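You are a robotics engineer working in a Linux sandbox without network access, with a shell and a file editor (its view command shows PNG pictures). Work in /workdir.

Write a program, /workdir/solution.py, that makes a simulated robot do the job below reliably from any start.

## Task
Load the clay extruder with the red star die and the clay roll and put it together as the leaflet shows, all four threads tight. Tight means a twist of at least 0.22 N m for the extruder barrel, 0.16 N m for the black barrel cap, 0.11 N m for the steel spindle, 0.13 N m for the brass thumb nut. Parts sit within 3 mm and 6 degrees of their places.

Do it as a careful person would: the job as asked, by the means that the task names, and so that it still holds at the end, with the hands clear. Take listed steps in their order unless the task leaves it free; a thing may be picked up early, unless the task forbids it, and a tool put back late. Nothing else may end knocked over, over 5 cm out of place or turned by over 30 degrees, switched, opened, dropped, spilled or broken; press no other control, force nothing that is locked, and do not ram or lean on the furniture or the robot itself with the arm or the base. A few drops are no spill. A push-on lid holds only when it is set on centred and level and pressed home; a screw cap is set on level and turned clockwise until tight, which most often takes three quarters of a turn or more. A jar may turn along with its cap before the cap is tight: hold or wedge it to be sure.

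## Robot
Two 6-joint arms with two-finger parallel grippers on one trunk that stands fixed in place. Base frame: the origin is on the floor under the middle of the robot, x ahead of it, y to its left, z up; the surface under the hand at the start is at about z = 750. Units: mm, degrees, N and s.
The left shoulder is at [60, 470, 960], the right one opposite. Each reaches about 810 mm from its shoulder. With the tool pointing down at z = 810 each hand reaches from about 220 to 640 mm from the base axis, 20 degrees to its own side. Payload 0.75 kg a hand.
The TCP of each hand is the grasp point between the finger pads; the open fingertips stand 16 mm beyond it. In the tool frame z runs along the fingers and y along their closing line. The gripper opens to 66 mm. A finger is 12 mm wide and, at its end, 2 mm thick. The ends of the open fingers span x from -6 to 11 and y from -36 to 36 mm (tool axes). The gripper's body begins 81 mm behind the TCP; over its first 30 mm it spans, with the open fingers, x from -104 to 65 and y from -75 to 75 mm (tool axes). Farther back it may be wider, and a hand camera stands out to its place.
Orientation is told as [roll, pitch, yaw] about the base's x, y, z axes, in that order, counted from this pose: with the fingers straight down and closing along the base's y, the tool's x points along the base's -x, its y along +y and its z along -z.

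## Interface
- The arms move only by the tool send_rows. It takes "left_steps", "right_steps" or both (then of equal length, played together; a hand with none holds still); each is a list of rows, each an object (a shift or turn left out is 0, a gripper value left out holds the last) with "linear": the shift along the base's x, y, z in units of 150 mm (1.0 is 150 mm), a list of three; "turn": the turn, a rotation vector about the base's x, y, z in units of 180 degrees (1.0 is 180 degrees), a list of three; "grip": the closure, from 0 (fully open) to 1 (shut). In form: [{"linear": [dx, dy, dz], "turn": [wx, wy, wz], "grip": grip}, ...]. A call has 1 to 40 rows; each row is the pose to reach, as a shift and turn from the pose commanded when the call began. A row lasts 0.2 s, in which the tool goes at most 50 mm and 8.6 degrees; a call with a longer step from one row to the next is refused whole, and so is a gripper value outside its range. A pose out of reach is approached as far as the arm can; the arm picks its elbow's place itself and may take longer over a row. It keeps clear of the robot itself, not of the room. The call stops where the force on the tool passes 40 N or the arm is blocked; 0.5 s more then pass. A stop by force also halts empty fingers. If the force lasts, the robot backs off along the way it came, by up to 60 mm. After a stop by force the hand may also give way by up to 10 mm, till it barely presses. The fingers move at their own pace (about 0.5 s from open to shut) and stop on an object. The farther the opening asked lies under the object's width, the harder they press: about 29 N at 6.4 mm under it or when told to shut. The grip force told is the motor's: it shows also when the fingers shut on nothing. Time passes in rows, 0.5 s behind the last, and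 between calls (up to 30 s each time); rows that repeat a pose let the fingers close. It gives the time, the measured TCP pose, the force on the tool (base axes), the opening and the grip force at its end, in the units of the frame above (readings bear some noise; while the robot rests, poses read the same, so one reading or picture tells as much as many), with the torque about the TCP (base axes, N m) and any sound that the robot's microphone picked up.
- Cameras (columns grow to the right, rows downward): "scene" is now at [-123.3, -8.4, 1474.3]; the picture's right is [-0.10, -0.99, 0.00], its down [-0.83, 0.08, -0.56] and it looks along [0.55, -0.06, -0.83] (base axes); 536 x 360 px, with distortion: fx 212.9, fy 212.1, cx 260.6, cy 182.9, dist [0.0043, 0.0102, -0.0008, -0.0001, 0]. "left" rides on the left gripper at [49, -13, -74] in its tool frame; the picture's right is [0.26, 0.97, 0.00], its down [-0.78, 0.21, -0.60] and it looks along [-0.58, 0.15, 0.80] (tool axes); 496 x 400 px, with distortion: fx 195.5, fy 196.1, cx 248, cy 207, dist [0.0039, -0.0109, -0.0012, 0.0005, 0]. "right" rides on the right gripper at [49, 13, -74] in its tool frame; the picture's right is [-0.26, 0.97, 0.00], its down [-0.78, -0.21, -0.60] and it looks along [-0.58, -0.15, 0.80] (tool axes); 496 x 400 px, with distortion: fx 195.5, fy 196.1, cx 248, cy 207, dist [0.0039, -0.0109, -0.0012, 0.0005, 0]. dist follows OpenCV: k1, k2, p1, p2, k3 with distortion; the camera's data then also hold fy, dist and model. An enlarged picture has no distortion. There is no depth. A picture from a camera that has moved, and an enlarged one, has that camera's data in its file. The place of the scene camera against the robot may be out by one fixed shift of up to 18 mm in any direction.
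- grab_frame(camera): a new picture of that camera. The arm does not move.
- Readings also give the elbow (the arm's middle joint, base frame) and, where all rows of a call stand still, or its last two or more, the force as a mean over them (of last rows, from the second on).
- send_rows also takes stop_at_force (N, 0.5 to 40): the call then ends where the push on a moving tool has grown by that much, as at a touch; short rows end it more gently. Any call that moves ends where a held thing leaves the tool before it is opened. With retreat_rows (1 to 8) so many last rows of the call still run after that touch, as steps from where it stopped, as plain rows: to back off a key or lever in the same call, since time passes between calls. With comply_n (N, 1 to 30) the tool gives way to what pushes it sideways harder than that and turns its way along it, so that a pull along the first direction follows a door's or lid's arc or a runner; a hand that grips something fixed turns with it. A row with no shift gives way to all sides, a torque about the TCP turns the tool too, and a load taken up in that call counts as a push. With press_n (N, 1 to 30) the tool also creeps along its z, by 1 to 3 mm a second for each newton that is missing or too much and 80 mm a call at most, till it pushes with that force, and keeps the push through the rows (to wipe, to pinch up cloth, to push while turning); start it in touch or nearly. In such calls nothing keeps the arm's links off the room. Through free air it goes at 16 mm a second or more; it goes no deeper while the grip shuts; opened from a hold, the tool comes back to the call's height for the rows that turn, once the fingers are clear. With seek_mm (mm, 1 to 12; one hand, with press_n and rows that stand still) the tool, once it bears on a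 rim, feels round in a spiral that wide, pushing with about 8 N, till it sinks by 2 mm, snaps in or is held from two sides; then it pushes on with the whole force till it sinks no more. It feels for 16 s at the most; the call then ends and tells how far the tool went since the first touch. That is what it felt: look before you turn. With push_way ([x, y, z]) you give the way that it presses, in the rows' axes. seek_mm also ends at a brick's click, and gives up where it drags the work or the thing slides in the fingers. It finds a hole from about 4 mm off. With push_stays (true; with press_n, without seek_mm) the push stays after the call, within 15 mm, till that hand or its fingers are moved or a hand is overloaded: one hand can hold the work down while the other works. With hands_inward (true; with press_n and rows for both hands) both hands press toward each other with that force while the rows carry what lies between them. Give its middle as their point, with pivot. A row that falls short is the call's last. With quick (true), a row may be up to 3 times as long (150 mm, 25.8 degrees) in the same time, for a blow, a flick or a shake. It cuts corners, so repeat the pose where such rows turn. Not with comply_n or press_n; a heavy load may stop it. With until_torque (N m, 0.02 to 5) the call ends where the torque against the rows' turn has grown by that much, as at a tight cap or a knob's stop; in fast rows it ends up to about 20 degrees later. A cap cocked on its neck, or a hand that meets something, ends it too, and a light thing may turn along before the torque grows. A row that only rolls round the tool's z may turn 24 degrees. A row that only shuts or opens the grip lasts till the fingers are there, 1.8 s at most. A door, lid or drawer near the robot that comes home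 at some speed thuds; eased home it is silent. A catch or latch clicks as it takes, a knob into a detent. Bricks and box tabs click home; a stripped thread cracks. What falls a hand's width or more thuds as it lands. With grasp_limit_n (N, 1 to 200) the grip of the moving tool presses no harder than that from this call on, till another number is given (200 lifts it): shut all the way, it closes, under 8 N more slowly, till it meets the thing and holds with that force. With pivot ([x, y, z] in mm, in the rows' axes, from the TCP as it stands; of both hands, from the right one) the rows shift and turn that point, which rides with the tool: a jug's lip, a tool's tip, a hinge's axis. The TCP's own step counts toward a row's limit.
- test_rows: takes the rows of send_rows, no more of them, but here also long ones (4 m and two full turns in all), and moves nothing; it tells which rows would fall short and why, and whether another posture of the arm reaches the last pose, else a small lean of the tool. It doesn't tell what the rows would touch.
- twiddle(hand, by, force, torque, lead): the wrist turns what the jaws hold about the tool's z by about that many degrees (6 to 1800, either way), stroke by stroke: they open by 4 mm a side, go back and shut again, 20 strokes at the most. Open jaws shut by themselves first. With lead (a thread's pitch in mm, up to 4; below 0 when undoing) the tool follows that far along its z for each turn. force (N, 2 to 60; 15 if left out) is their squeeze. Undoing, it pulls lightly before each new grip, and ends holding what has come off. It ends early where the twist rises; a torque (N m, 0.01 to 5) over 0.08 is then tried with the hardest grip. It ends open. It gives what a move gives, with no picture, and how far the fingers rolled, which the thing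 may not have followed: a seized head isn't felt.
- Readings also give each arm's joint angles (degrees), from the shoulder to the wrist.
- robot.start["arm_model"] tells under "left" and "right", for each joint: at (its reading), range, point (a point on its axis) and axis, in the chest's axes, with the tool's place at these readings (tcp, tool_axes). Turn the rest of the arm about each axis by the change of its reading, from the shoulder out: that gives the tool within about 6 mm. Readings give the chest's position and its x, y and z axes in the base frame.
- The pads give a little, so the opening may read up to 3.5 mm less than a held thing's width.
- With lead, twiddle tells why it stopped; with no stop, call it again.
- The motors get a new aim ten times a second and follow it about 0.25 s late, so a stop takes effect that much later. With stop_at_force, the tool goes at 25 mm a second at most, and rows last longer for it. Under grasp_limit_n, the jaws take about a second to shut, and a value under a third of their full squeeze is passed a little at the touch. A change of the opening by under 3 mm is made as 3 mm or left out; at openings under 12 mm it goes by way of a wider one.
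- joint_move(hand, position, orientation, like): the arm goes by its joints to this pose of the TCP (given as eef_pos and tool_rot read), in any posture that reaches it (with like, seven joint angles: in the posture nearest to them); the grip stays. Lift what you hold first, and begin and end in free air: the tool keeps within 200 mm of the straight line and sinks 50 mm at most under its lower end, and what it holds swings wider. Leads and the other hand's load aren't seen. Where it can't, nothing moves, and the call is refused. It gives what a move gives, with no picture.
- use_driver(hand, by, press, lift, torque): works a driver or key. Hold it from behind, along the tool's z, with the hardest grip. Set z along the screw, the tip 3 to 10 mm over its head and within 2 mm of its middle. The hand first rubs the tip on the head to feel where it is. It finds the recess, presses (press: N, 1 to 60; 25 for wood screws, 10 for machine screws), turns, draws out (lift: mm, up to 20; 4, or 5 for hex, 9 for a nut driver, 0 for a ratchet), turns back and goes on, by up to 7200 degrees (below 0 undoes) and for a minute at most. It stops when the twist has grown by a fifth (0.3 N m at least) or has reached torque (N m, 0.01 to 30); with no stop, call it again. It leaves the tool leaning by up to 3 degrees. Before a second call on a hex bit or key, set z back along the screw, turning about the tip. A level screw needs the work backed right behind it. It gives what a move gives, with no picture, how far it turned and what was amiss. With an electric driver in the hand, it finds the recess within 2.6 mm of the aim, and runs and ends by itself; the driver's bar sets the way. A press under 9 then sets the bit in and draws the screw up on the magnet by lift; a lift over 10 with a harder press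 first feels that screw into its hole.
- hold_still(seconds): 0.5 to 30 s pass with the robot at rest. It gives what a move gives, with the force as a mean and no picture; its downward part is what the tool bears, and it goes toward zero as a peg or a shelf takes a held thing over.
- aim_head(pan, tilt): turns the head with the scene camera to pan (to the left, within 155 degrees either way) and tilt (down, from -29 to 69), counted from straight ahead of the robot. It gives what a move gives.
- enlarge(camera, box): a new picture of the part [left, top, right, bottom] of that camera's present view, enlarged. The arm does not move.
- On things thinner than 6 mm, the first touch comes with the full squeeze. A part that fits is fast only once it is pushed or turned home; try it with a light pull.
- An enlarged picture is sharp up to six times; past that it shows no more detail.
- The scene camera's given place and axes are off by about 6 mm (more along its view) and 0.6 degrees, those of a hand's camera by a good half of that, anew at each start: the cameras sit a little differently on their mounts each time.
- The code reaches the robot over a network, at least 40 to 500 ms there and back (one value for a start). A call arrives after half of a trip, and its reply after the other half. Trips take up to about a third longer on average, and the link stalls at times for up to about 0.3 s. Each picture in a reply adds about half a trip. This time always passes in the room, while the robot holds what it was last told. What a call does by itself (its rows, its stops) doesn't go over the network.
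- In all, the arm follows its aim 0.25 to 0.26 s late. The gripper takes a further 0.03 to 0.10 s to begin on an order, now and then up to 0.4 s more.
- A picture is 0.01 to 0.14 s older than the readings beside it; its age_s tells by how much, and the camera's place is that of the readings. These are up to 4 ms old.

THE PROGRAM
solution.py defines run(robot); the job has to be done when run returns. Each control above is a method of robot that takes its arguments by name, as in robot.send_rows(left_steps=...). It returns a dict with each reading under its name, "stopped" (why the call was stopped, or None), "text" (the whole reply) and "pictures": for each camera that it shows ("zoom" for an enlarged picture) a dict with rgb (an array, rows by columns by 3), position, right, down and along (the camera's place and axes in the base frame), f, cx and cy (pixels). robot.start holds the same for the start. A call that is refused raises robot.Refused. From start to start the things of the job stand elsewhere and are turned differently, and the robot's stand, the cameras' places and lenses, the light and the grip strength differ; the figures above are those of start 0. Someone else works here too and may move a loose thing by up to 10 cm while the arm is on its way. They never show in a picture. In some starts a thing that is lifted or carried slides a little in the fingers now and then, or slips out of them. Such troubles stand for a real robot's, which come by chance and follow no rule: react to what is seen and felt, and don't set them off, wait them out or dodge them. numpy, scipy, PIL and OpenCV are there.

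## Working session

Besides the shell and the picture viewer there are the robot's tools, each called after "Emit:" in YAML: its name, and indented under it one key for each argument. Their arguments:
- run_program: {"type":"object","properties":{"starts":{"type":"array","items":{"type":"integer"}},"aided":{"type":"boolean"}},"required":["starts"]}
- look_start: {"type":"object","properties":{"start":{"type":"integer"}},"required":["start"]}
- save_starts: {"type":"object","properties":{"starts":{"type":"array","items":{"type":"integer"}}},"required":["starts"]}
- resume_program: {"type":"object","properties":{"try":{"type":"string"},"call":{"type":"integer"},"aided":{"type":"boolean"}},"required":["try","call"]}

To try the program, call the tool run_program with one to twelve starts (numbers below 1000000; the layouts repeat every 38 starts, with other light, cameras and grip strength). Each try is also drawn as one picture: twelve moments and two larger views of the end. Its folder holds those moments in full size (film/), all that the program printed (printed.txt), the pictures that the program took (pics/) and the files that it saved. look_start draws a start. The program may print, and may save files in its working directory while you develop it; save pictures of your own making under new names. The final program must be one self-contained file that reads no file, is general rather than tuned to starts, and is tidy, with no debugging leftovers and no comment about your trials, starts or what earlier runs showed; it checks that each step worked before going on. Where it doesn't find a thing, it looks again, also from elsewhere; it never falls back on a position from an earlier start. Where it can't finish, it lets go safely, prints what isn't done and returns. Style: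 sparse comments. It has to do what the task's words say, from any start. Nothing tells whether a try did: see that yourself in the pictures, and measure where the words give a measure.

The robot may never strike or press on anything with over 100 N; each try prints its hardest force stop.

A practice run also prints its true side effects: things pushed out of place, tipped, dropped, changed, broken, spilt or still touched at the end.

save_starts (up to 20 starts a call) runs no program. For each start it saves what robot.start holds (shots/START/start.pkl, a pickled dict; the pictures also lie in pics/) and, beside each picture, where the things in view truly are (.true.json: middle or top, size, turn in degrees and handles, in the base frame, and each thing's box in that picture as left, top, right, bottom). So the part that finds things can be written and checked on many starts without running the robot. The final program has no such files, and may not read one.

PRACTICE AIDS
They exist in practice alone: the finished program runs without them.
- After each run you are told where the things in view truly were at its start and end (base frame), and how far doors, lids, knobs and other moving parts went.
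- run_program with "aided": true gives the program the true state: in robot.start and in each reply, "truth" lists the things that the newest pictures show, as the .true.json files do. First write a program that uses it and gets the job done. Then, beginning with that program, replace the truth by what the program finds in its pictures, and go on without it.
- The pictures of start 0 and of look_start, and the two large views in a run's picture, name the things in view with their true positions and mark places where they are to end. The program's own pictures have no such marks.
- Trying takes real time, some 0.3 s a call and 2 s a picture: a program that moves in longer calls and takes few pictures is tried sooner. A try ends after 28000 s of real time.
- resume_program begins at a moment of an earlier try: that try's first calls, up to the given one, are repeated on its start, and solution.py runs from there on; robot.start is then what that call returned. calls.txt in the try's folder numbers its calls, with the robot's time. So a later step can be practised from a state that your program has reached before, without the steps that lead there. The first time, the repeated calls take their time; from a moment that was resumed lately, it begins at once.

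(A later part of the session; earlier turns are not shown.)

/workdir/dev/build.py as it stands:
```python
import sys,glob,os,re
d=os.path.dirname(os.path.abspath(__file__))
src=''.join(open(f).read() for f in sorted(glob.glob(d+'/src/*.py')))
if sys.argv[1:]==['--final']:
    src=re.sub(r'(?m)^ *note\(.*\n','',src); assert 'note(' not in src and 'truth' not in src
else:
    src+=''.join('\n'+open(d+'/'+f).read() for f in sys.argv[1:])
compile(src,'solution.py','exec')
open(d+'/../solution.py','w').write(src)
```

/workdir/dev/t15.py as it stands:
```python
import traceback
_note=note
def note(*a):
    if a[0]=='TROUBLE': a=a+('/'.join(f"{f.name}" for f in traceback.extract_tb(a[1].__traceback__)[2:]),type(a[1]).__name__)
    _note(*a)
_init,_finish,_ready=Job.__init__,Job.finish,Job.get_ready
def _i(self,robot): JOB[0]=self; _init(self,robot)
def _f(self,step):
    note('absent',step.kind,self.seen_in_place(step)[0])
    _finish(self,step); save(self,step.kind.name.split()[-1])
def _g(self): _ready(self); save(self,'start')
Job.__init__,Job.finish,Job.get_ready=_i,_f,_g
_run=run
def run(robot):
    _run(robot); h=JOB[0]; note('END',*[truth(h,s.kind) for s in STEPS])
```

```bash
cd /workdir/runs; for s in 7 45; do echo == $s; grep -vE "settle|cal |survey" 057_start$s/log.txt | cut -c1-210 | tail -n +3 | head -120; done
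```

```text
== 7
88|115 start T(-10,233) z0-16 yaw94 tilt0 T(0,0) z0-74 yaw77 tilt0
89|115 look v1 stand 0.83 [-0.  -0.1 -0. ] [-0.   0.1  0. ]
89|115 absent catch slide 0.08109481
97|115 plan catch slide 20.94 17.91 left -40 [-51.84   0.    22.91] None
100|122 look v3 stand 0.8 [-0.   0.1  0.1] [-0.4 -0.   0.7]
100|122 stop 0.7129712
104|128 look v4 catch slide 0.95 [0.  0.1 2.2] [-0.8  1.7 -0.4]
110|136 shut 53.0 33.1
111|138 lift 1.43
114|140 look v5 catch slide 0.74 [-0.1 -0.3 -0.5] [-0.5 -0.5  0.6]
116|141 look v6 catch slide 0.92 wide [ 5.7 -0.5  0.7]
116|141 placing 11.08 [ 69.55  39.96  88.53 126.41 -40.55 -84.1 ]
121|146 look v7 catch slide 0.95 [-0.2  0.1  0. ] [-0.5  0.2  0. ]
121|146 short 0.0
126|154 over [-0.04 -0.1   8.88] [-0.34  0.24 -0.45]
127|155 down 0 [0.03 0.08 2.25] [-0.18  0.3  -0.12] [-7.3 14.2  5.1]
128|156 down 0 [ 0.88 -1.24  0.5 ] [-0.45  0.01 -0.11] [-8.1 13.9  5.8]
132|161 slide 4 1.35 [ -0.67 -19.85  13.5 ] [ 10.  -15.4  -5.7] T(18,-5) z12-29 yaw77 tilt0
134|164 slide 8 5.88 [ -0.72 -15.37  14.41] [  8.6 -14.8  -6.9] T(14,-4) z13-30 yaw77 tilt1
136|166 slide 12 6.78 [  1.01 -14.52  15.44] [  8.9 -14.3  -1.8] T(14,-2) z13-31 yaw77 tilt1
138|168 slide 16 7.34 [  2.03 -13.98  15.98] [ 15.9 -22.   -7.2] T(15,-2) z14-31 yaw77 tilt1
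140|170 rest [-1.04  2.2   4.76] 0.86 T(15,-2) z15-32 yaw77 tilt1
142|174 placing 10.69 [ 69.55  40.13  88.21 126.56 -40.83 -84.45]
146|177 look v8 catch slide 0.96 [ 0.6  1.1 -0.3] [ 0.3 -0.2 -2.3]
146|177 short 0.0
155|188 over [-1.05  0.09  8.9 ] [ 0.03 -0.68  0.2 ]
156|189 down 0 [ 0.19 -0.86  4.9 ] [-0.   -0.35 -0.26] [-7.7 13.5  6.7]
157|190 down 0 [ 0.49 -1.08  5.02] [ 0.05 -0.56 -0.3 ] [-12.9  18.9  11. ]
158|194 down 1 [ 0.53 -0.65  2.31] [-0.14 -0.23 -0.3 ] [-7.2 15.   3.1]
159|195 down 0 [ 1.1  -0.74  0.59] [-0.08 -0.33 -0.24] [-6.7 11.   5.5]
163|201 slide 4 0.98 [  0.07 -20.71  13.56] [  9.5 -16.4  -6.6] T(22,-6) z12-28 yaw77 tilt0
165|204 slide 8 6.63 [  0.24 -15.11  13.4 ] [  9.8 -15.8  -5.9] T(17,-5) z12-28 yaw77 tilt0
167|206 slide 12 9.13 [  0.18 -12.59  13.84] [  9.3 -15.7  -6.1] T(15,-4) z12-28 yaw77 tilt0
169|209 slide 16 9.65 [  0.46 -12.16  14.61] [  9.9 -16.5  -5.6] T(14,-4) z12-29 yaw77 tilt1
171|211 slide 20 9.85 [  2.77 -12.1   15.51] [ 13.7 -18.7  -3.1] T(15,-2) z13-31 yaw77 tilt1
173|214 slide 24 10.28 [  3.37 -11.75  16.3 ] [ 16.8 -20.   -9.8] T(14,-2) z14-32 yaw77 tilt1
175|215 rest [-3.07  1.34  2.39] 0.45 T(14,-3) z13-29 yaw77 tilt0
190|224 look v10 stand 0.83 [-0.  -0.1  0.1] [-3.   0.7 -0.1]
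191|224 inspect catch slide 0.9950636 [ 0.5 -0.   0. ] 0.0 T(14,-3) z12-28 yaw77 tilt0
193|224 RESULT T(14,-3) z12-28 yaw77 tilt0 T(0,0) z0-74 yaw77 tilt0
194|224 look v11 stand 0.82 [-0.  -0.1  0. ] [-3.   0.7 -0.1]
194|224 TROUBLE forced again Trouble
210|224 plan catch slide 21.56 17.9 right -40 [-51.84   0.    22.91] None
213|238 look v14 stand 0.56 [ 0.  -0.   0.2] [ 0.1 -0.6 -0.4]
217|242 look v15 catch slide 0.89 [-0.2 -0.1  0.1] [ 1.3 -1.2 -0.4]
225|251 shut 53.0 33.2
226|254 lift 1.12
229|256 look v16 catch slide 0.89 [ 0.4  0.1 -0. ] [-1.2  1.7  0.1]
229|256 placing 11.51 [ 72.76  46.89  74.44 -45.01  63.62 107.59]
233|260 look v17 catch slide 0.88 [0.4 0.7 0.4] [-1.   0.4  0.1]
233|260 short 0.0
242|271 over [-3.71  1.82  7.76] [0.42 0.36 0.39]
243|272 down 0 [-1.73  2.22  3.55] [ 0.27 -0.02  0.32] [ -9.9 -10.2   5.5]
244|273 down 0 [-1.36  2.11  3.73] [ 0.38 -0.25  0.15] [-4.9  1.4  8.3]
245|277 down 1 [-0.39  1.59  0.86] [ 0.2  -0.01  0.06] [ 3.1 13.1 -3.4]
249|282 slide 4 0.89 [  0.88 -19.65  13.14] [ -6.8 -12.9   6. ] T(19,-3) z12-28 yaw77 tilt0
251|285 slide 8 3.68 [ -0.21 -16.86  13.06] [ -6.2 -10.5   6.3] T(16,-4) z12-28 yaw77 tilt0
253|287 slide 12 5.59 [ -0.69 -14.96  12.97] [ 3.5  5.1 -4.4] T(14,-4) z12-28 yaw77 tilt0
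255|290 slide 16 5.92 [ -0.72 -14.75  13.24] [ 9.  11.3 -6.2] T(14,-4) z12-29 yaw77 tilt0
257|292 slide 20 5.6 [ -0.76 -15.15  13.92] [12.6 14.4 -8.1] T(14,-4) z12-29 yaw77 tilt1
259|293 rest [ 0.62 -0.35  1.33] 0.7 T(14,-4) z12-29 yaw77 tilt0
274|303 look v19 stand 0.84 [-0.  -0.1  0.1] [ 0.2  0.1 -0.1]
275|303 inspect catch slide 0.99584407 [ 0.5  0.  -0. ] -0.0 T(14,-4) z12-28 yaw77 tilt0
277|303 RESULT T(14,-4) z12-28 yaw77 tilt0 T(0,0) z0-74 yaw77 tilt0
278|303 look v20 stand 0.84 [-0.  -0.1  0.1] [ 0.2  0.1 -0.1]
278|303 TROUBLE forced again Trouble
294|303 plan catch slide 22.5 18.67 right -46 [-52.66   0.    22.43] None
297|317 look v23 stand 0.68 [ 0.1 -0.1  0.3] [ 0.8 -0.6 -0.5]
301|320 look v24 catch slide 0.77 [ 1.2  1.4 -1.3] [-4.7 -1.2 -1.5]
306|330 shut 58.5 33.2
306|330 TROUBLE the fingers missed the catch slide fetch/pick Trouble
319|337 look v26 stand 0.81 [-0.1 -0.1 -0. ] [0.5 0.1 0. ]
319|337 in place? catch slide 0.9941291
328|337 look v28 stand 0.81 [-0.1 -0.1 -0. ] [0.5 0.1 0. ]
329|337 inspect catch slide 0.99436396 [0.5 0.  0. ] -0.0 T(14,-5) z12-28 yaw77 tilt0
331|337 RESULT T(14,-5) z12-28 yaw77 tilt0 T(0,0) z0-74 yaw77 tilt0
331|337 SAVED slide
333|337 END T(14,-5) z12-28 yaw77 tilt0 T(0,0) z0-74 yaw77 tilt0
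== 45
88|125 start T(-10,234) z0-16 yaw94 tilt0 T(0,0) z0-74 yaw77 tilt0
89|125 look v1 stand 0.82 [-0.  -0.1  0. ] [ 0.1  0.  -0. ]
89|125 absent catch slide 0.0923884
97|125 plan catch slide 20.94 17.91 left -40 [-51.84   0.    22.91] None
100|134 look v3 stand 0.81 [-0.   0.2 -0.5] [-0.6  0.2  0.8]
100|134 stop 0.8968997
104|141 look v4 catch slide 0.94 [-0.   0.   2.3] [ 0.1 -1.6 -0.1]
109|148 shut 53.0 31.2
110|151 lift 0.8
113|153 look v5 catch slide 0.76 [-0.  -0.2  0.6] [-0.7  0.5  0.3]
115|155 look v6 catch slide 0.92 wide [5.5 0.8 0.7]
115|155 placing 9.05 [ 69.24  39.26  89.7  126.03 -39.1  -84.96]
120|160 look v7 catch slide 0.92 [ 0.  0. -0.] [-0.3  0.   0. ]
120|160 short 0.0
126|170 over [-0.24 -0.38  8.81] [-0.55 -0.09 -0.01]
127|171 down 0 [-0.53  1.49  0.54] [ 0.19  0.1  -0.04] [-7.1 12.9  4.5]
131|177 slide 4 2.27 [  0.26 -18.79  12.81] [  8.4 -15.6  -5.6] T(17,-4) z12-29 yaw76 tilt0
133|180 slide 8 5.24 [ -0.66 -15.88  13.11] [ 11.5 -16.9  -6.1] T(14,-4) z12-30 yaw76 tilt1
135|182 slide 12 5.68 [  2.11 -15.5   13.57] [ 12.9 -16.6  -7.7] T(15,-3) z12-31 yaw76 tilt1
137|185 slide 16 5.98 [  2.34 -15.38  14.36] [ 15.  -20.3  -6.8] T(15,-2) z13-32 yaw76 tilt2
139|187 rest [0.24 2.52 2.21] 0.48 T(15,-2) z13-31 yaw77 tilt1
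154|198 look v9 stand 0.82 [-0.  -0.1  0. ] [-0.5  0.  -0.2]
155|198 inspect catch slide 0.96971035 [ 1. -1.  0.] -0.0 T(15,-2) z12-28 yaw77 tilt0
157|198 RESULT T(15,-2) z12-28 yaw77 tilt0 T(0,0) z0-74 yaw77 tilt0
158|198 look v10 stand 0.82 [-0.  -0.1  0. ] [-0.5  0.  -0.2]
158|198 TROUBLE forced again Trouble
174|198 plan catch slide 21.55 17.9 right -40 [-51.84   0.    22.91] None
177|218 look v13 stand 0.65 [ 0.1  0.  -0. ] [ 0.4 -0.7 -0.5]
181|222 look v14 catch slide 0.92 [ 0.  -0.2  0.2] [ 4.5 -1.3 -1.4]
189|231 shut 53.0 31.0
190|235 lift 1.86
193|238 look v15 catch slide 0.8 [ 0.1 -0.1 -0.3] [-1.6 -0.2  0.3]
195|239 look v16 catch slide 0.81 wide [-2.  -0.1  0.5]
195|239 placing 15.82 [ 72.1   46.93  73.91 -44.16  63.15 106.86]
199|243 look v17 catch slide 0.9 [ 0.1 -0.2 -0.1] [0.2 0.2 0.9]
199|243 short 0.0
211|259 over [-4.95  3.73  8.64] [0.26 0.48 0.41]
212|260 down 0 [-3.15  4.28  4.33] [0.43 0.12 0.39] [-9.1 -7.4  6. ]
213|262 down 0 [-2.53  4.74  4.01] [ 0.62 -0.12  0.37] [-8.2 -4.9  8.1]
214|266 down 1 [-0.22 -0.51 -0.63] [ 0.12  0.17 -0.07] [ 6.1 16.5 -7.5]
218|272 slide 4 0.1 [ -1.93 -20.94  11.87] [-3.6 -7.7  3.7] T(17,-5) z12-29 yaw77 tilt1
220|274 slide 8 1.57 [ -1.39 -19.47  11.66] [-3.6 -7.8  2.9] T(16,-4) z12-29 yaw77 tilt1
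222|277 slide 12 3.01 [ -1.66 -18.07  11.76] [ 6.1  8.5 -4. ] T(15,-4) z12-29 yaw77 tilt1
224|280 slide 16 3.39 [ -1.71 -17.78  11.94] [10.2 14.6 -6.3] T(14,-4) z12-30 yaw77 tilt1
226|283 slide 20 3.57 [ -1.67 -17.64  12.43] [12.  10.7 -2.8] T(14,-4) z12-30 yaw77 tilt1
228|284 rest [ 2.8  -0.77  0.65] 0.39 T(14,-3) z13-30 yaw77 tilt1
243|295 look v19 stand 0.81 [-0.1 -0.1  0. ] [-0.1  0.1 -0.1]
244|295 inspect catch slide 0.96226066 [-0.  0. -0.] -0.0 T(14,-3) z12-28 yaw77 tilt0
246|295 RESULT T(14,-3) z12-28 yaw77 tilt0 T(0,0) z0-74 yaw77 tilt0
247|295 look v20 stand 0.81 [-0.1 -0.1  0. ] [-0.1  0.1 -0.1]
247|295 TROUBLE forced again Trouble
263|295 plan catch slide 22.49 18.67 right -46 [-52.66   0.    22.43] None
266|314 look v23 stand 0.65 [ 0.1 -0.   0. ] [-0.3 -0.7 -0.4]
270|318 look v24 catch slide 0.92 [-0.1 -0.2  0.1] [ 3.6 -1.7 -0.9]
279|329 shut 52.8 30.6
280|333 lift 2.15
283|335 look v25 catch slide 0.77 [ 1.3 -0.6  0.4] [-1.5  0.7  1.2]
285|337 look v26 catch slide 0.82 wide [-1.7  0.7  1.3]
285|337 placing 14.76 [ 73.63  48.71  73.62 -50.54  65.78 111.24]
289|341 look v27 catch slide 0.85 [-0.  0. -0.] [-0.2  0.3  0.7]
289|341 short 0.0
300|356 over [-4.8   3.59  7.86] [0.32 0.43 0.64]
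301|357 down 0 [-1.9   4.02  4.57] [ 0.45 -0.42  0.12] [-12.9 -13.9   5.9]
302|359 down 0 [-1.48  4.34  4.55] [ 0.57 -0.55 -0.04] [-13.7 -13.2   9.7]
303|362 down 1 [1.18 1.7  2.61] [ 0.21 -0.17  0.03] [ 4.  15.  -4.6]
304|364 down 0 [ 1.43 -0.33 -0.28] [ 0.14 -0.16 -0.07] [ -8.7 -11.    6.6]
308|370 slide 4 -1.06 [  0.82 -22.9   12.13] [ -7.  -12.4   5.3] T(18,-4) z12-29 yaw77 tilt0
310|372 slide 8 -0.34 [ -0.81 -22.27  12.22] [-3.5 -7.6  3.7] T(17,-5) z12-29 yaw77 tilt0
312|375 slide 12 2.29 [ -1.01 -19.51  12.26] [ 9.1 14.8 -7.6] T(14,-5) z12-28 yaw77 tilt0
314|378 slide 16 2.41 [ -1.11 -19.51  12.62] [11.6 14.2 -8.6] T(14,-5) z12-29 yaw77 tilt0
316|379 rest [4.73 0.98 0.32] 0.35 T(15,-3) z12-28 yaw76 tilt0
331|391 look v29 stand 0.79 [ 0.1 -0.   0. ] [ 0.  -0.  -0.1]
332|391 inspect catch slide 0.9243923 [-2.5 -1.  -0. ] -0.0 T(15,-3) z12-28 yaw76 tilt0
332|391 TROUBLE the catch slide is not seated again/inspect Trouble
348|391 plan catch slide 22.57 18.91 right -40 [-51.84   0.    22.91] None
351|408 look v32 stand 0.66 [-0.   0.1 -0.3] [ 1.1 -0.3 -0. ]
356|413 look v33 catch slide 0.89 [-0.2 -0.3 -0.5] [ 3.5 -1.8 -0.5]
361|420 shut 52.8 31.2
362|423 lift 0.75
365|426 look v34 catch slide 0.79 [ 0.3 -0.1 -0.3] [-1.9  0.8  0.6]
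367|427 look v35 catch slide 0.84 wide [-2.1  0.5  0.8]
367|427 placing 16.8 [ 71.86  47.56  73.25 -45.24  63.56 106.89]
371|431 look v36 catch slide 0.87 [-0.1 -0.  -0. ] [-0.   0.1  0.4]
371|431 short 0.0
379|443 over [-4.79  3.42  8.38] [0.25 0.56 0.19]
380|445 down 0 [-2.82  3.82  4.63] [ 0.51 -0.12  0.2 ] [-5.2  1.   5.4]
381|446 down 0 [-2.07  6.21  4.2 ] [ 0.87 -0.29  0.12] [-5.   0.9  7.8]
382|450 down 1 [ 0.57  0.63 -0.06] [-0.05 -0.22 -0.15] [ 7.1 15.8 -6.7]
386|456 slide 4 0.09 [ -0.45 -21.42  12.37] [-4.1 -5.6  2.1] T(17,-4) z12-28 yaw77 tilt0
388|459 slide 8 0.46 [ -1.65 -21.14  12.36] [ -6.  -12.5   5. ] T(16,-5) z12-29 yaw77 tilt0
390|461 slide 12 2.05 [ -1.62 -19.47  12.27] [ 9.8 14.3 -5.9] T(15,-4) z12-28 yaw77 tilt0
392|464 slide 16 2.82 [ -1.99 -18.77  12.45] [ 6.7  8.6 -6.1] T(14,-5) z12-29 yaw77 tilt0
394|466 rest [3.84 0.81 0.16] 0.23 T(15,-2) z12-28 yaw77 tilt0
409|475 look v38 stand 0.79 [-0.1 -0.1 -0.2] [ 1.8 -0.3 -0.1]
410|475 inspect catch slide 0.9678054 [-0. -1.  0.] 0.0 T(15,-2) z12-28 yaw77 tilt0
412|475 RESULT T(15,-2) z12-28 yaw77 tilt0 T(0,0) z0-74 yaw77 tilt0
412|475 SAVED slide
414|475 END T(15,-2) z12-28 yaw77 tilt0 T(0,0) z0-74 yaw77 tilt0
```

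```bash
cd /workdir/runs; for s in 23 61 27 65 1 22; do echo == $s; grep -E "RESULT|inspect c|rest |TROUBLE|plan " 057_start$s/log.txt | cut -c1-150; done
```

```text
== 23
97|136 plan catch slide 20.69 18.22 right -40 [-51.84   0.    22.91] None
150|218 rest [-1.39 -0.9   3.26] 0.84 T(14,-2) z12-29 yaw88 tilt0
165|226 inspect catch slide 0.98627186 [0. 0. 0.] 1.5 T(14,-2) z12-28 yaw88 tilt0
167|226 RESULT T(14,-2) z12-28 yaw88 tilt0 T(0,0) z0-74 yaw88 tilt0
168|226 TROUBLE forced again Trouble
184|226 plan catch slide 23.04 19.06 right -40 [-51.84   0.    22.91] None
236|328 rest [ 0.23 -1.08  0.88] 0.56 T(14,-2) z12-29 yaw88 tilt1
251|336 inspect catch slide 0.9824995 [-0.  0. -0.] 1.5 T(15,-2) z12-28 yaw88 tilt0
253|336 RESULT T(15,-2) z12-28 yaw88 tilt0 T(0,0) z0-74 yaw88 tilt0
254|336 TROUBLE forced again Trouble
270|336 plan catch slide 23.14 19.07 right -46 [-52.66   0.    22.43] None
320|435 rest [-0.48 -1.14  0.87] 0.44 T(15,-1) z12-29 yaw88 tilt0
335|444 inspect catch slide 0.98232853 [-0.  0.  0.] 0.0 T(15,-1) z12-28 yaw88 tilt0
337|444 RESULT T(15,-1) z12-28 yaw88 tilt0 T(0,0) z0-74 yaw88 tilt0
== 61
97|123 plan catch slide 20.71 18.22 right -40 [-51.84   0.    22.91] None
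151|195 rest [-2.84 -1.88  1.87] 0.59 T(14,-1) z13-29 yaw88 tilt0
166|203 inspect catch slide 0.9763069 [0. 0. 0.] -0.0 T(14,-1) z12-28 yaw88 tilt0
168|203 RESULT T(14,-1) z12-28 yaw88 tilt0 T(0,0) z0-74 yaw88 tilt0
169|203 TROUBLE forced again Trouble
185|203 plan catch slide 23.06 19.09 right -40 [-51.84   0.    22.91] None
229|275 rest [ 1.6  -1.24  1.72] 0.25 T(14,-2) z13-30 yaw88 tilt0
244|283 inspect catch slide 0.97677064 [0. 0. 0.] 0.0 T(14,-2) z12-28 yaw88 tilt0
246|283 RESULT T(14,-2) z12-28 yaw88 tilt0 T(0,0) z0-74 yaw88 tilt0
247|283 TROUBLE forced again Trouble
263|283 plan catch slide 23.14 19.09 right -46 [-52.66   0.    22.43] None
314|366 rest [-1.43 -0.87  0.96] 0.49 T(14,-1) z12-28 yaw89 tilt0
329|374 inspect catch slide 0.97532934 [0. 0. 0.] 0.0 T(14,0) z12-28 yaw89 tilt0
331|374 RESULT T(14,0) z12-28 yaw89 tilt0 T(0,0) z0-74 yaw89 tilt0
== 27
97|124 plan catch slide 26.34 18.06 left 0 [-0.  0. 20.] [389.  80. 780.]
127|159 plan catch slide 20.3 18.06 left -40 [-51.84   0.    22.91] None
168|215 rest [0.89 0.07 2.44] 1.01 T(14,1) z12-30 yaw90 tilt1
183|224 inspect catch slide 0.99499696 [0. 0. 0.] 0.0 T(14,1) z12-28 yaw89 tilt0
185|224 RESULT T(14,1) z12-28 yaw89 tilt0 T(0,0) z0-74 yaw89 tilt0
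186|224 TROUBLE forced again Trouble
202|224 plan catch slide 22.79 18.87 left -40 [-51.84   0.    22.91] None
243|285 rest [-0.95  1.02  2.09] 0.67 T(15,1) z13-30 yaw90 tilt1
258|293 inspect catch slide 0.9961857 [0. 0. 0.] -0.0 T(15,1) z12-28 yaw89 tilt0
260|293 RESULT T(15,1) z12-28 yaw89 tilt0 T(0,0) z0-74 yaw89 tilt0
261|293 TROUBLE forced again Trouble
277|293 plan catch slide 22.8 18.87 left -46 [-52.66   0.    22.43] None
315|350 rest [1.06 0.31 2.07] 0.67 T(15,1) z12-29 yaw90 tilt0
330|358 inspect catch slide 0.99417996 [-0.  0. -0.] -0.0 T(15,1) z12-28 yaw90 tilt0
332|358 RESULT T(15,1) z12-28 yaw90 tilt0 T(0,0) z0-74 yaw89 tilt0
== 65
97|120 plan catch slide 26.34 18.06 left 0 [-0.  0. 20.] [401.  64. 780.]
126|154 plan catch slide 20.3 18.06 left -40 [-51.84   0.    22.91] None
168|212 rest [0.11 1.64 2.21] 0.56 T(14,1) z14-30 yaw89 tilt0
183|221 inspect catch slide 0.99778634 [-0. -0.  0.] -1.5 T(14,1) z12-28 yaw89 tilt0
185|221 RESULT T(14,1) z12-28 yaw89 tilt0 T(0,0) z0-74 yaw89 tilt0
186|221 TROUBLE forced again Trouble
202|221 plan catch slide 22.79 18.87 left -40 [-51.84   0.    22.91] None
245|293 rest [ 8.64 -0.45  0.84] 0.64 T(15,-2) z12-28 yaw88 tilt0
261|303 inspect catch slide 0.98943377 [-0. -0.  0.] 1.5 T(15,-2) z12-28 yaw88 tilt0
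263|303 RESULT T(15,-2) z12-28 yaw88 tilt0 T(0,0) z0-74 yaw88 tilt0
264|303 TROUBLE forced again Trouble
280|303 plan catch slide 22.81 18.87 left -46 [-52.66   0.    22.43] None
322|364 rest [1.01 0.85 2.69] 0.55 T(15,0) z14-31 yaw88 tilt0
337|372 inspect catch slide 0.99120694 [0. 0. 0.] -0.0 T(15,0) z12-28 yaw88 tilt0
339|372 RESULT T(15,0) z12-28 yaw88 tilt0 T(0,0) z0-74 yaw88 tilt0
== 1
97|118 plan catch slide 12.62 3.77 left -15 [-2.22  0.   21.29] [365.89 -16.08 781.29]
136|159 plan catch slide 5.73 3.77 right -28 [-50.13   0.    23.25] None
180|218 rest [0.74 2.13 1.79] 0.54 T(-14,2) z12-29 yaw-90 tilt1
195|226 inspect catch slide 0.996681 [0. 1. 0.] 1.5 T(-14,1) z12-28 yaw-90 tilt0
197|226 RESULT T(-14,1) z12-28 yaw-90 tilt0 T(0,0) z0-74 yaw-90 tilt0
198|226 TROUBLE forced again Trouble
214|226 plan catch slide 6.64 4.64 right -28 [-50.13   0.    23.25] None
262|291 rest [1.72 2.2  0.5 ] 0.65 T(-15,1) z12-29 yaw-90 tilt1
277|299 inspect catch slide 0.9988576 [-0.5   0.01  0.  ] 1.5 T(-15,0) z12-28 yaw-89 tilt0
279|299 RESULT T(-15,0) z12-28 yaw-89 tilt0 T(0,0) z0-74 yaw-90 tilt0
280|299 TROUBLE forced again Trouble
296|299 plan catch slide 6.96 4.64 right -40 [-51.84   0.    22.91] None
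338|359 rest [0.59 1.85 0.08] 0.3 T(-14,1) z12-29 yaw-90 tilt0
353|367 inspect catch slide 0.9986626 [-0.5   0.01  0.  ] 1.5 T(-15,-1) z12-28 yaw-89 tilt0
355|367 RESULT T(-15,-1) z12-28 yaw-89 tilt0 T(0,0) z0-74 yaw-90 tilt0
== 22
97|131 plan catch slide 6.19 4.24 right -28 [-50.13   0.    23.25] None
145|200 rest [ 2.44 -0.65  0.61] 0.41 T(-3,-14) z12-29 yaw-19 tilt1
160|209 inspect catch slide 0.9565346 [-0.37 -2.02  0.  ] 3.0 T(-3,-14) z12-28 yaw-19 tilt0
162|209 RESULT T(-3,-14) z12-28 yaw-19 tilt0 T(0,0) z0-74 yaw-19 tilt0
163|209 TROUBLE forced again Trouble
179|209 plan catch slide 7.2 5.26 right -28 [-50.13   0.    23.25] None
221|282 rest [ 1.2  -0.72  0.3 ] 0.43 T(-3,-14) z12-28 yaw-19 tilt0
236|291 inspect catch slide 0.9785971 [ 0.03 -1.    0.  ] 0.0 T(-3,-14) z12-28 yaw-19 tilt0
238|291 RESULT T(-3,-14) z12-28 yaw-19 tilt0 T(0,0) z0-74 yaw-19 tilt0
239|291 TROUBLE forced again Trouble
255|291 plan catch slide 8.18 5.63 right -28 [-50.13   0.    23.25] None
298|363 rest [ 0.92 -0.65  0.11] 0.7 T(-3,-14) z12-29 yaw-19 tilt0
313|372 inspect catch slide 0.98002845 [ 0.03 -1.   -0.  ] -0.0 T(-3,-14) z12-28 yaw-19 tilt0
315|372 RESULT T(-3,-14) z12-28 yaw-19 tilt0 T(0,0) z0-74 yaw-19 tilt0
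```

```bash
cd /workdir/dev; python3 build.py hooks.py dev.py t15.py; du -sh /workdir/runs; df -h /workdir | tail -1
```

```text
48G	/workdir/runs
/dev/vda        252G   49G   33G  60% /
```

Emit:
run_program:
  starts: [152,154,155,156,157,158,160,161,163,164,165,166]
  aided: true

```text
start 152: the program ran to its end; ended at 1271 s after 882 calls; force stops 0; side effects: none; picture: runs/058_start152/film.png
truly, at the start (base frame, mm): extruder stand middle [500.0, 30.0, 797.0], turned -90.0 degrees; red star die middle [268.0, 109.0, 760.0], turned 124.0 degrees; red clay roll middle [421.0, 201.0, 788.0], turned 33.0 degrees; brass piston middle [266.0, 322.0, 767.0], turned -178.0 degrees; orange handle bar middle [378.0, -221.0, 766.0], turned 77.0 degrees; white catch slide middle [351.0, -46.0, 768.0], turned -105.0 degrees; extruder barrel middle [486.0, 363.0, 783.0], turned -162.0 degrees; black barrel cap middle [472.0, -307.0, 780.0], turned -116.0 degrees; steel spindle middle [299.0, -248.0, 775.0], turned 30.0 degrees; brass thumb nut middle [478.0, -207.0, 766.0], turned -12.0 degrees; extruder ware board middle [440.0, 30.0, 763.0], turned -90.0 degrees; blue round die middle [345.0, 190.0, 769.0], turned -90.0 degrees; yellow square die middle [345.0, 340.0, 769.0], turned -90.0 degrees; extruder leaflet middle [718.0, -7.0, 883.0], turned -89.0 degrees
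truly, at the end (base frame, mm): extruder stand middle [501.0, 30.0, 797.0], turned -91.0 degrees; orange handle bar middle [501.0, 30.0, 979.0], turned -95.0 degrees; white catch slide middle [486.0, 30.0, 780.0], turned 90.0 degrees; extruder barrel middle [501.0, 30.0, 868.0], turned 141.0 degrees; black barrel cap middle [501.0, 30.0, 923.0], turned 162.0 degrees; steel spindle middle [501.0, 30.0, 960.0], turned -95.0 degrees; brass thumb nut middle [501.0, 30.0, 991.0], turned -104.0 degrees; yellow square die middle [345.0, 340.0, 769.0], turned -90.0 degrees; blue round die middle [345.0, 190.0, 769.0], turned -90.0 degrees
The extruder is loaded and put together.

start 154: the program ran to its end; ended at 1363 s after 886 calls; force stops 0; side effects: none; picture: runs/058_start154/film.png
truly, at the start (base frame, mm): extruder stand middle [500.0, -70.0, 797.0], turned -90.0 degrees; red star die middle [494.0, 162.0, 769.0], turned 94.0 degrees; red clay roll middle [562.0, 145.0, 788.0], turned 17.0 degrees; brass piston middle [417.0, 236.0, 772.0], turned 147.0 degrees; orange handle bar middle [411.0, -317.0, 766.0], turned -142.0 degrees; white catch slide middle [345.0, -70.0, 768.0], turned 0.0 degrees; extruder barrel middle [484.0, 59.0, 783.0], turned -123.0 degrees; black barrel cap middle [508.0, -387.0, 780.0], turned 11.0 degrees; steel spindle middle [289.0, -181.0, 775.0], turned 139.0 degrees; brass thumb nut middle [270.0, -10.0, 762.0], turned 107.0 degrees; blue round die middle [345.0, 90.0, 769.0], turned -90.0 degrees; yellow square die middle [345.0, 240.0, 769.0], turned -90.0 degrees; extruder ware board middle [440.0, -70.0, 763.0], turned -90.0 degrees; extruder leaflet middle [736.0, -43.0, 883.0], turned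 -92.0 degrees
truly, at the end (base frame, mm): extruder stand middle [500.0, -70.0, 797.0], turned -91.0 degrees; red star die middle [499.0, -70.0, 835.0], turned 159.0 degrees; red clay roll middle [500.0, -69.0, 872.0], turned -61.0 degrees; brass piston middle [499.0, -70.0, 912.0], turned 8.0 degrees; orange handle bar middle [500.0, -70.0, 979.0], turned 18.0 degrees; white catch slide middle [485.0, -68.0, 780.0], turned -91.0 degrees; extruder barrel middle [500.0, -70.0, 868.0], turned 105.0 degrees; black barrel cap middle [500.0, -70.0, 923.0], turned 33.0 degrees; steel spindle middle [500.0, -70.0, 960.0], turned -166.0 degrees; brass thumb nut middle [500.0, -70.0, 991.0], turned -33.0 degrees; yellow square die middle [345.0, 240.0, 769.0], turned -90.0 degrees
Setback: the fingers missed the handle bar.
Setback: the thumb nut needs another grip.
The extruder is loaded and put together.

start 155: the program ran to its end; ended at 1197 s after 885 calls; force stops 0; side effects: none; picture: runs/058_start155/film.png
truly, at the start (base frame, mm): extruder stand middle [500.0, 130.0, 797.0], turned -90.0 degrees; red star die middle [559.0, 427.0, 769.0], turned -148.0 degrees; red clay roll middle [554.0, 364.0, 788.0], turned -116.0 degrees; brass piston middle [356.0, 366.0, 772.0], turned -43.0 degrees; orange handle bar middle [491.0, -115.0, 766.0], turned -93.0 degrees; white catch slide middle [361.0, 194.0, 768.0], turned 153.0 degrees; extruder barrel middle [537.0, 256.0, 783.0], turned -128.0 degrees; black barrel cap middle [284.0, 39.0, 780.0], turned -122.0 degrees; steel spindle middle [424.0, -179.0, 775.0], turned 121.0 degrees; brass thumb nut middle [461.0, 5.0, 766.0], turned 81.0 degrees; blue round die middle [345.0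, 290.0, 769.0], turned -90.0 degrees; extruder ware board middle [440.0, 130.0, 763.0], turned -90.0 degrees; yellow square die middle [345.0, 440.0, 769.0], turned -90.0 degrees; extruder leaflet middle [731.0, 97.0, 883.0], turned -96.0 degrees
truly, at the end (base frame, mm): extruder stand middle [500.0, 132.0, 797.0], turned -91.0 degrees; orange handle bar middle [500.0, 132.0, 979.0], turned -36.0 degrees; white catch slide middle [485.0, 132.0, 780.0], turned 89.0 degrees; extruder barrel middle [500.0, 132.0, 868.0], turned 128.0 degrees; black barrel cap middle [500.0, 132.0, 923.0], turned -120.0 degrees; steel spindle middle [500.0, 132.0, 960.0], turned -122.0 degrees; brass thumb nut middle [500.0, 132.0, 991.0], turned 60.0 degrees; yellow square die middle [345.0, 440.0, 769.0], turned -90.0 degrees; blue round die middle [345.0, 290.0, 769.0], turned -90.0 degrees
Setback: the piston is not where it was.
The extruder is loaded and put together.

start 156: the program ran to its end; ended at 1259 s after 860 calls; force stops 0; side effects: none; picture: runs/058_start156/film.png
truly, at the start (base frame, mm): extruder stand middle [500.0, 30.0, 797.0], turned -90.0 degrees; red star die middle [522.0, 343.0, 769.0], turned -101.0 degrees; red clay roll middle [541.0, 254.0, 788.0], turned 113.0 degrees; brass piston middle [269.0, 239.0, 767.0], turned -92.0 degrees; orange handle bar middle [511.0, -202.0, 766.0], turned -155.0 degrees; white catch slide middle [310.0, 50.0, 768.0], turned 141.0 degrees; extruder barrel middle [449.0, 281.0, 783.0], turned -31.0 degrees; black barrel cap middle [496.0, -323.0, 780.0], turned 31.0 degrees; steel spindle middle [484.0, -83.0, 775.0], turned -37.0 degrees; brass thumb nut middle [389.0, -60.0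, 766.0], turned -93.0 degrees; extruder ware board middle [440.0, 30.0, 763.0], turned -90.0 degrees; blue round die middle [345.0, 190.0, 769.0], turned -90.0 degrees; yellow square die middle [345.0, 340.0, 769.0], turned -90.0 degrees; extruder leaflet middle [721.0, -14.0, 883.0], turned -94.0 degrees
truly, at the end (base frame, mm): extruder stand middle [502.0, 28.0, 797.0], turned -90.0 degrees; orange handle bar middle [502.0, 28.0, 979.0], turned -26.0 degrees; white catch slide middle [487.0, 29.0, 780.0], turned -90.0 degrees; extruder barrel middle [502.0, 28.0, 868.0], turned 150.0 degrees; black barrel cap middle [502.0, 28.0, 923.0], turned 167.0 degrees; steel spindle middle [502.0, 28.0, 960.0], turned -120.0 degrees; brass thumb nut middle [502.0, 28.0, 991.0], turned -94.0 degrees; yellow square die middle [346.0, 339.0, 769.0], turned -90.0 degrees; blue round die middle [346.0, 189.0, 769.0], turned -90.0 degrees
The extruder is loaded and put together.

start 157: the program ran to its end; ended at 1286 s after 868 calls; force stops 0; side effects: none; picture: runs/058_start157/film.png
truly, at the start (base frame, mm): extruder stand middle [550.0, 30.0, 797.0], turned -90.0 degrees; red star die middle [571.0, 341.0, 769.0], turned 173.0 degrees; red clay roll middle [569.0, 245.0, 788.0], turned 35.0 degrees; brass piston middle [312.0, 298.0, 762.0], turned -83.0 degrees; orange handle bar middle [445.0, -92.0, 766.0], turned 11.0 degrees; white catch slide middle [341.0, -156.0, 768.0], turned 176.0 degrees; extruder barrel middle [511.0, 173.0, 783.0], turned 40.0 degrees; black barrel cap middle [571.0, -160.0, 780.0], turned -22.0 degrees; steel spindle middle [510.0, -296.0, 775.0], turned -49.0 degrees; brass thumb nut middle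 [438.0, -194.0, 766.0], turned 144.0 degrees; blue round die middle [395.0, 190.0, 769.0], turned -90.0 degrees; extruder ware board middle [490.0, 30.0, 763.0], turned -90.0 degrees; yellow square die middle [395.0, 340.0, 769.0], turned -90.0 degrees
truly, at the end (base frame, mm): extruder stand middle [550.0, 31.0, 797.0], turned -92.0 degrees; orange handle bar middle [550.0, 31.0, 979.0], turned 170.0 degrees; white catch slide middle [535.0, 32.0, 780.0], turned -93.0 degrees; extruder barrel middle [550.0, 31.0, 868.0], turned 146.0 degrees; black barrel cap middle [550.0, 31.0, 923.0], turned -55.0 degrees; steel spindle middle [550.0, 31.0, 960.0], turned -101.0 degrees; brass thumb nut middle [550.0, 31.0, 991.0], turned 149.0 degrees; yellow square die middle [396.0, 340.0, 769.0], turned -90.0 degrees; blue round die middle [396.0, 190.0, 769.0], turned -90.0 degrees
The extruder is loaded and put together.

start 158: the program ran to its end; ended at 1613 s after 849 calls; force stops 0; side effects: none; picture: runs/058_start158/film.png
truly, at the start (base frame, mm): extruder stand middle [500.0, 30.0, 797.0], turned -90.0 degrees; red star die middle [555.0, 256.0, 769.0], turned 133.0 degrees; red clay roll middle [527.0, 339.0, 788.0], turned 54.0 degrees; brass piston middle [425.0, 150.0, 772.0], turned 0.0 degrees; orange handle bar middle [365.0, -136.0, 766.0], turned 69.0 degrees; white catch slide middle [323.0, 93.0, 768.0], turned 59.0 degrees; extruder barrel middle [506.0, 156.0, 783.0], turned 6.0 degrees; black barrel cap middle [564.0, -93.0, 780.0], turned -175.0 degrees; steel spindle middle [298.0, -268.0, 775.0], turned -19.0 degrees; brass thumb nut middle [598.0, -231.0, 766.0], turned -148.0 degrees; blue round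 die middle [345.0, 190.0, 769.0], turned -90.0 degrees; yellow square die middle [345.0, 340.0, 769.0], turned -90.0 degrees; extruder ware board middle [440.0, 30.0, 763.0], turned -90.0 degrees; extruder leaflet middle [711.0, 33.0, 883.0], turned -91.0 degrees
truly, at the end (base frame, mm): extruder stand middle [501.0, 29.0, 797.0], turned -91.0 degrees; orange handle bar middle [501.0, 29.0, 979.0], turned 57.0 degrees; white catch slide middle [487.0, 31.0, 780.0], turned -90.0 degrees; extruder barrel middle [501.0, 29.0, 868.0], turned 96.0 degrees; black barrel cap middle [501.0, 29.0, 923.0], turned 147.0 degrees; steel spindle middle [501.0, 29.0, 960.0], turned -120.0 degrees; brass thumb nut middle [501.0, 29.0, 991.0], turned -36.0 degrees; yellow square die middle [346.0, 340.0, 769.0], turned -90.0 degrees; blue round die middle [346.0, 190.0, 769.0], turned -90.0 degrees
The extruder is loaded and put together.

start 160: the program ran to its end; ended at 1507 s after 1098 calls; force stops 0; side effects: none; picture: runs/058_start160/film.png
truly, at the start (base frame, mm): extruder stand middle [550.0, 80.0, 797.0], turned -90.0 degrees; red star die middle [482.0, 272.0, 769.0], turned 27.0 degrees; red clay roll middle [473.0, 375.0, 788.0], turned -66.0 degrees; brass piston middle [553.0, 249.0, 772.0], turned -123.0 degrees; orange handle bar middle [475.0, -254.0, 766.0], turned -146.0 degrees; white catch slide middle [456.0, -133.0, 768.0], turned -78.0 degrees; extruder barrel middle [552.0, 417.0, 783.0], turned 71.0 degrees; black barrel cap middle [317.0, -186.0, 777.0], turned 119.0 degrees; steel spindle middle [556.0, -48.0, 775.0], turned 46.0 degrees; brass thumb nut middle [320.0, -94.0, 762.0], turned -53.0 degrees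; blue round die middle [395.0, 240.0, 769.0], turned -90.0 degrees; yellow square die middle [395.0, 390.0, 769.0], turned -90.0 degrees; extruder ware board middle [490.0, 80.0, 763.0], turned -90.0 degrees
truly, at the end (base frame, mm): extruder stand middle [553.0, 79.0, 797.0], turned -90.0 degrees; orange handle bar middle [552.0, 79.0, 979.0], turned -70.0 degrees; white catch slide middle [538.0, 78.0, 780.0], turned 90.0 degrees; extruder barrel middle [553.0, 79.0, 868.0], turned 110.0 degrees; black barrel cap middle [553.0, 79.0, 923.0], turned 166.0 degrees; steel spindle middle [553.0, 79.0, 960.0], turned -164.0 degrees; brass thumb nut middle [553.0, 79.0, 991.0], turned 63.0 degrees; yellow square die middle [396.0, 390.0, 769.0], turned -90.0 degrees; blue round die middle [396.0, 240.0, 769.0], turned -90.0 degrees
Setback: that is the thumb nut, not the piston.
Setback: the spindle does not go in.
Setback: the left arm: stopped in row 6 (left hand): the held thing left the tool; the commanded pose is now the measured one.
Setback: the handle bar is not where it was.
The extruder is loaded and put together.

start 161: the program ran to its end; ended at 1389 s after 886 calls; force stops 0; side effects: none; picture: runs/058_start161/film.png
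truly, at the start (base frame, mm): extruder stand middle [550.0, 80.0, 797.0], turned -90.0 degrees; red star die middle [463.0, 338.0, 769.0], turned 107.0 degrees; red clay roll middle [588.0, -58.0, 788.0], turned -47.0 degrees; brass piston middle [360.0, 329.0, 772.0], turned -102.0 degrees; orange handle bar middle [614.0, -276.0, 766.0], turned 54.0 degrees; white catch slide middle [376.0, 4.0, 768.0], turned 115.0 degrees; extruder barrel middle [479.0, 422.0, 783.0], turned -34.0 degrees; black barrel cap middle [338.0, -198.0, 780.0], turned -152.0 degrees; steel spindle middle [526.0, -151.0, 775.0], turned -37.0 degrees; brass thumb nut middle [468.0, -208.0, 766.0], turned 7.0 degrees; blue round die middle [395.0, 240.0, 769.0], turned -90.0 degrees; extruder ware board middle [490.0, 80.0, 763.0], turned -90.0 degrees; yellow square die middle [395.0, 390.0, 769.0], turned -90.0 degrees
truly, at the end (base frame, mm): extruder stand middle [550.0, 80.0, 797.0], turned -91.0 degrees; orange handle bar middle [551.0, 80.0, 979.0], turned -17.0 degrees; white catch slide middle [536.0, 79.0, 780.0], turned 89.0 degrees; extruder barrel middle [550.0, 80.0, 868.0], turned 103.0 degrees; black barrel cap middle [550.0, 80.0, 923.0], turned -48.0 degrees; steel spindle middle [550.0, 80.0, 960.0], turned -109.0 degrees; brass thumb nut middle [550.0, 80.0, 991.0], turned 78.0 degrees; yellow square die middle [395.0, 390.0, 769.0], turned -90.0 degrees; blue round die middle [395.0, 240.0, 769.0], turned -90.0 degrees
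The extruder is loaded and put together.

start 163: the program ran to its end; ended at 1545 s after 1095 calls; force stops 0; side effects: none; picture: runs/058_start163/film.png
truly, at the start (base frame, mm): extruder stand middle [442.0, -337.0, 797.0], turned -169.0 degrees; red star die middle [458.0, 114.0, 769.0], turned 125.0 degrees; red clay roll middle [274.0, -90.0, 788.0], turned 94.0 degrees; brass piston middle [405.0, 185.0, 772.0], turned -35.0 degrees; orange handle bar middle [312.0, -177.0, 766.0], turned -77.0 degrees; white catch slide middle [344.0, 45.0, 768.0], turned -152.0 degrees; extruder barrel middle [545.0, 257.0, 783.0], turned 90.0 degrees; black barrel cap middle [485.0, -217.0, 780.0], turned -106.0 degrees; steel spindle middle [375.0, -151.0, 775.0], turned 139.0 degrees; brass thumb nut middle [376.0, -222.0, 766.0], turned -6.0 degrees; extruder ware board middle [428.0, -21.0, 763.0], turned -89.0 degrees; blue round die middle [331.0, 138.0, 769.0], turned -89.0 degrees; yellow square die middle [330.0, 288.0, 769.0], turned -89.0 degrees; extruder leaflet middle [727.0, 17.0, 883.0], turned -95.0 degrees
truly, at the end (base frame, mm): extruder stand middle [446.0, -333.0, 797.0], turned -170.0 degrees; red star die middle [446.0, -333.0, 835.0], turned -49.0 degrees; red clay roll middle [446.0, -333.0, 872.0], turned 56.0 degrees; brass piston middle [446.0, -333.0, 912.0], turned -86.0 degrees; orange handle bar middle [446.0, -333.0, 979.0], turned -145.0 degrees; white catch slide middle [443.0, -319.0, 780.0], turned 10.0 degrees; extruder barrel middle [446.0, -333.0, 868.0], turned -152.0 degrees; black barrel cap middle [446.0, -333.0, 923.0], turned -123.0 degrees; steel spindle middle [446.0, -333.0,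 960.0], turned -147.0 degrees; brass thumb nut middle [446.0, -333.0, 991.0], turned -31.0 degrees; yellow square die middle [330.0, 288.0, 769.0], turned -89.0 degrees; blue round die middle [332.0, 138.0, 769.0], turned -89.0 degrees
Setback: the handle bar is not where it was.
Setback: the thumb nut is not between the fingers.
Setback: the thumb nut is not between the fingers.
Setback: the right arm: stopped in row 2 (right hand): the held thing left the tool; the commanded pose is now the measured one.
Setback: the thumb nut is not between the fingers.
Setback: the right arm: stopped in row 5 (right hand): the held thing left the tool; the commanded pose is now the measured one.
Setback: the thumb nut is not between the fingers.
Setback: the thumb nut is not between the fingers.
Setback: the right arm: stopped in row 2 (right hand): the held thing left the tool; the commanded pose is now the measured one.
Setback: the thumb nut is not between the fingers.
The extruder is loaded and put together.

start 164: the program ran to its end; ended at 1312 s after 862 calls; force stops 0; side effects: none; picture: runs/058_start164/film.png
truly, at the start (base frame, mm): extruder stand middle [550.0, 18.0, 797.0], turned -74.0 degrees; red star die middle [522.0, 334.0, 769.0], turned -33.0 degrees; red clay roll middle [334.0, 74.0, 788.0], turned 44.0 degrees; brass piston middle [493.0, 211.0, 772.0], turned 170.0 degrees; orange handle bar middle [340.0, -146.0, 766.0], turned 117.0 degrees; white catch slide middle [411.0, 12.0, 768.0], turned -14.0 degrees; extruder barrel middle [610.0, 171.0, 783.0], turned -39.0 degrees; black barrel cap middle [581.0, -376.0, 780.0], turned -138.0 degrees; steel spindle middle [503.0, -240.0, 775.0], turned 65.0 degrees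; brass thumb nut middle [585.0, -130.0, 766.0], turned -31.0 degrees; blue round die middle [395.0, 140.0, 769.0], turned -90.0 degrees; yellow square die middle [395.0, 290.0, 769.0], turned -90.0 degrees; extruder ware board middle [490.0, -20.0, 763.0], turned -90.0 degrees
truly, at the end (base frame, mm): extruder stand middle [553.0, 16.0, 797.0], turned -75.0 degrees; orange handle bar middle [553.0, 16.0, 979.0], turned 148.0 degrees; white catch slide middle [538.0, 12.0, 780.0], turned -74.0 degrees; extruder barrel middle [553.0, 16.0, 868.0], turned 103.0 degrees; black barrel cap middle [553.0, 16.0, 923.0], turned -23.0 degrees; steel spindle middle [553.0, 16.0, 960.0], turned -123.0 degrees; brass thumb nut middle [553.0, 16.0, 991.0], turned 32.0 degrees; yellow square die middle [396.0, 290.0, 769.0], turned -90.0 degrees; blue round die middle [396.0, 140.0, 769.0], turned -90.0 degrees
The extruder is loaded and put together.

start 165: the program ran to its end; ended at 1367 s after 917 calls; force stops 0; side effects: none; picture: runs/058_start165/film.png
truly, at the start (base frame, mm): extruder stand middle [514.0, 102.0, 797.0], turned -73.0 degrees; red star die middle [445.0, 347.0, 769.0], turned -68.0 degrees; red clay roll middle [457.0, -95.0, 788.0], turned 14.0 degrees; brass piston middle [340.0, 249.0, 772.0], turned -41.0 degrees; orange handle bar middle [437.0, -291.0, 766.0], turned 162.0 degrees; white catch slide middle [360.0, -40.0, 768.0], turned -94.0 degrees; extruder barrel middle [517.0, 365.0, 783.0], turned 100.0 degrees; black barrel cap middle [388.0, -127.0, 780.0], turned 175.0 degrees; steel spindle middle [584.0, -288.0, 775.0], turned -19.0 degrees; brass thumb nut middle [475.0, -157.0, 766.0], turned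 -70.0 degrees; blue round die middle [345.0, 190.0, 769.0], turned -90.0 degrees; extruder ware board middle [440.0, 30.0, 763.0], turned -90.0 degrees; yellow square die middle [345.0, 340.0, 769.0], turned -90.0 degrees; extruder leaflet middle [737.0, 69.0, 883.0], turned -91.0 degrees
truly, at the end (base frame, mm): extruder stand middle [514.0, 101.0, 797.0], turned -74.0 degrees; orange handle bar middle [514.0, 101.0, 979.0], turned -10.0 degrees; white catch slide middle [500.0, 98.0, 780.0], turned 105.0 degrees; extruder barrel middle [514.0, 101.0, 868.0], turned 161.0 degrees; black barrel cap middle [514.0, 101.0, 923.0], turned -171.0 degrees; steel spindle middle [514.0, 101.0, 960.0], turned -105.0 degrees; brass thumb nut middle [514.0, 101.0, 991.0], turned -5.0 degrees; yellow square die middle [345.0, 340.0, 769.0], turned -90.0 degrees; blue round die middle [345.0, 190.0, 769.0], turned -90.0 degrees
The extruder is loaded and put together.

start 166: the program ran to its end; ended at 1475 s after 879 calls; force stops 0; side effects: none; picture: runs/058_start166/film.png
truly, at the start (base frame, mm): extruder stand middle [500.0, 30.0, 797.0], turned -90.0 degrees; red star die middle [410.0, 172.0, 769.0], turned 11.0 degrees; red clay roll middle [569.0, 139.0, 788.0], turned -88.0 degrees; brass piston middle [471.0, 329.0, 772.0], turned 40.0 degrees; orange handle bar middle [311.0, -108.0, 766.0], turned 25.0 degrees; white catch slide middle [294.0, 18.0, 768.0], turned 14.0 degrees; extruder barrel middle [410.0, 264.0, 783.0], turned -9.0 degrees; black barrel cap middle [374.0, -246.0, 780.0], turned 31.0 degrees; steel spindle middle [577.0, -310.0, 775.0], turned 32.0 degrees; brass thumb nut middle [399.0, -164.0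, 766.0], turned -70.0 degrees; blue round die middle [345.0, 190.0, 769.0], turned -90.0 degrees; yellow square die middle [345.0, 340.0, 769.0], turned -90.0 degrees; extruder ware board middle [440.0, 30.0, 763.0], turned -90.0 degrees; extruder leaflet middle [719.0, 15.0, 883.0], turned -88.0 degrees
truly, at the end (base frame, mm): extruder stand middle [499.0, 32.0, 797.0], turned -91.0 degrees; orange handle bar middle [499.0, 32.0, 979.0], turned 126.0 degrees; white catch slide middle [484.0, 32.0, 780.0], turned -91.0 degrees; extruder barrel middle [499.0, 32.0, 868.0], turned 92.0 degrees; black barrel cap middle [499.0, 32.0, 923.0], turned -99.0 degrees; steel spindle middle [499.0, 32.0, 960.0], turned -145.0 degrees; brass thumb nut middle [499.0, 32.0, 991.0], turned -161.0 degrees; yellow square die middle [345.0, 340.0, 769.0], turned -90.0 degrees; blue round die middle [345.0, 190.0, 769.0], turned -90.0 degrees
Setback: the right arm: stopped in row 5 (right hand): the held thing left the tool; the commanded pose is now the measured one.
The extruder is loaded and put together.
```

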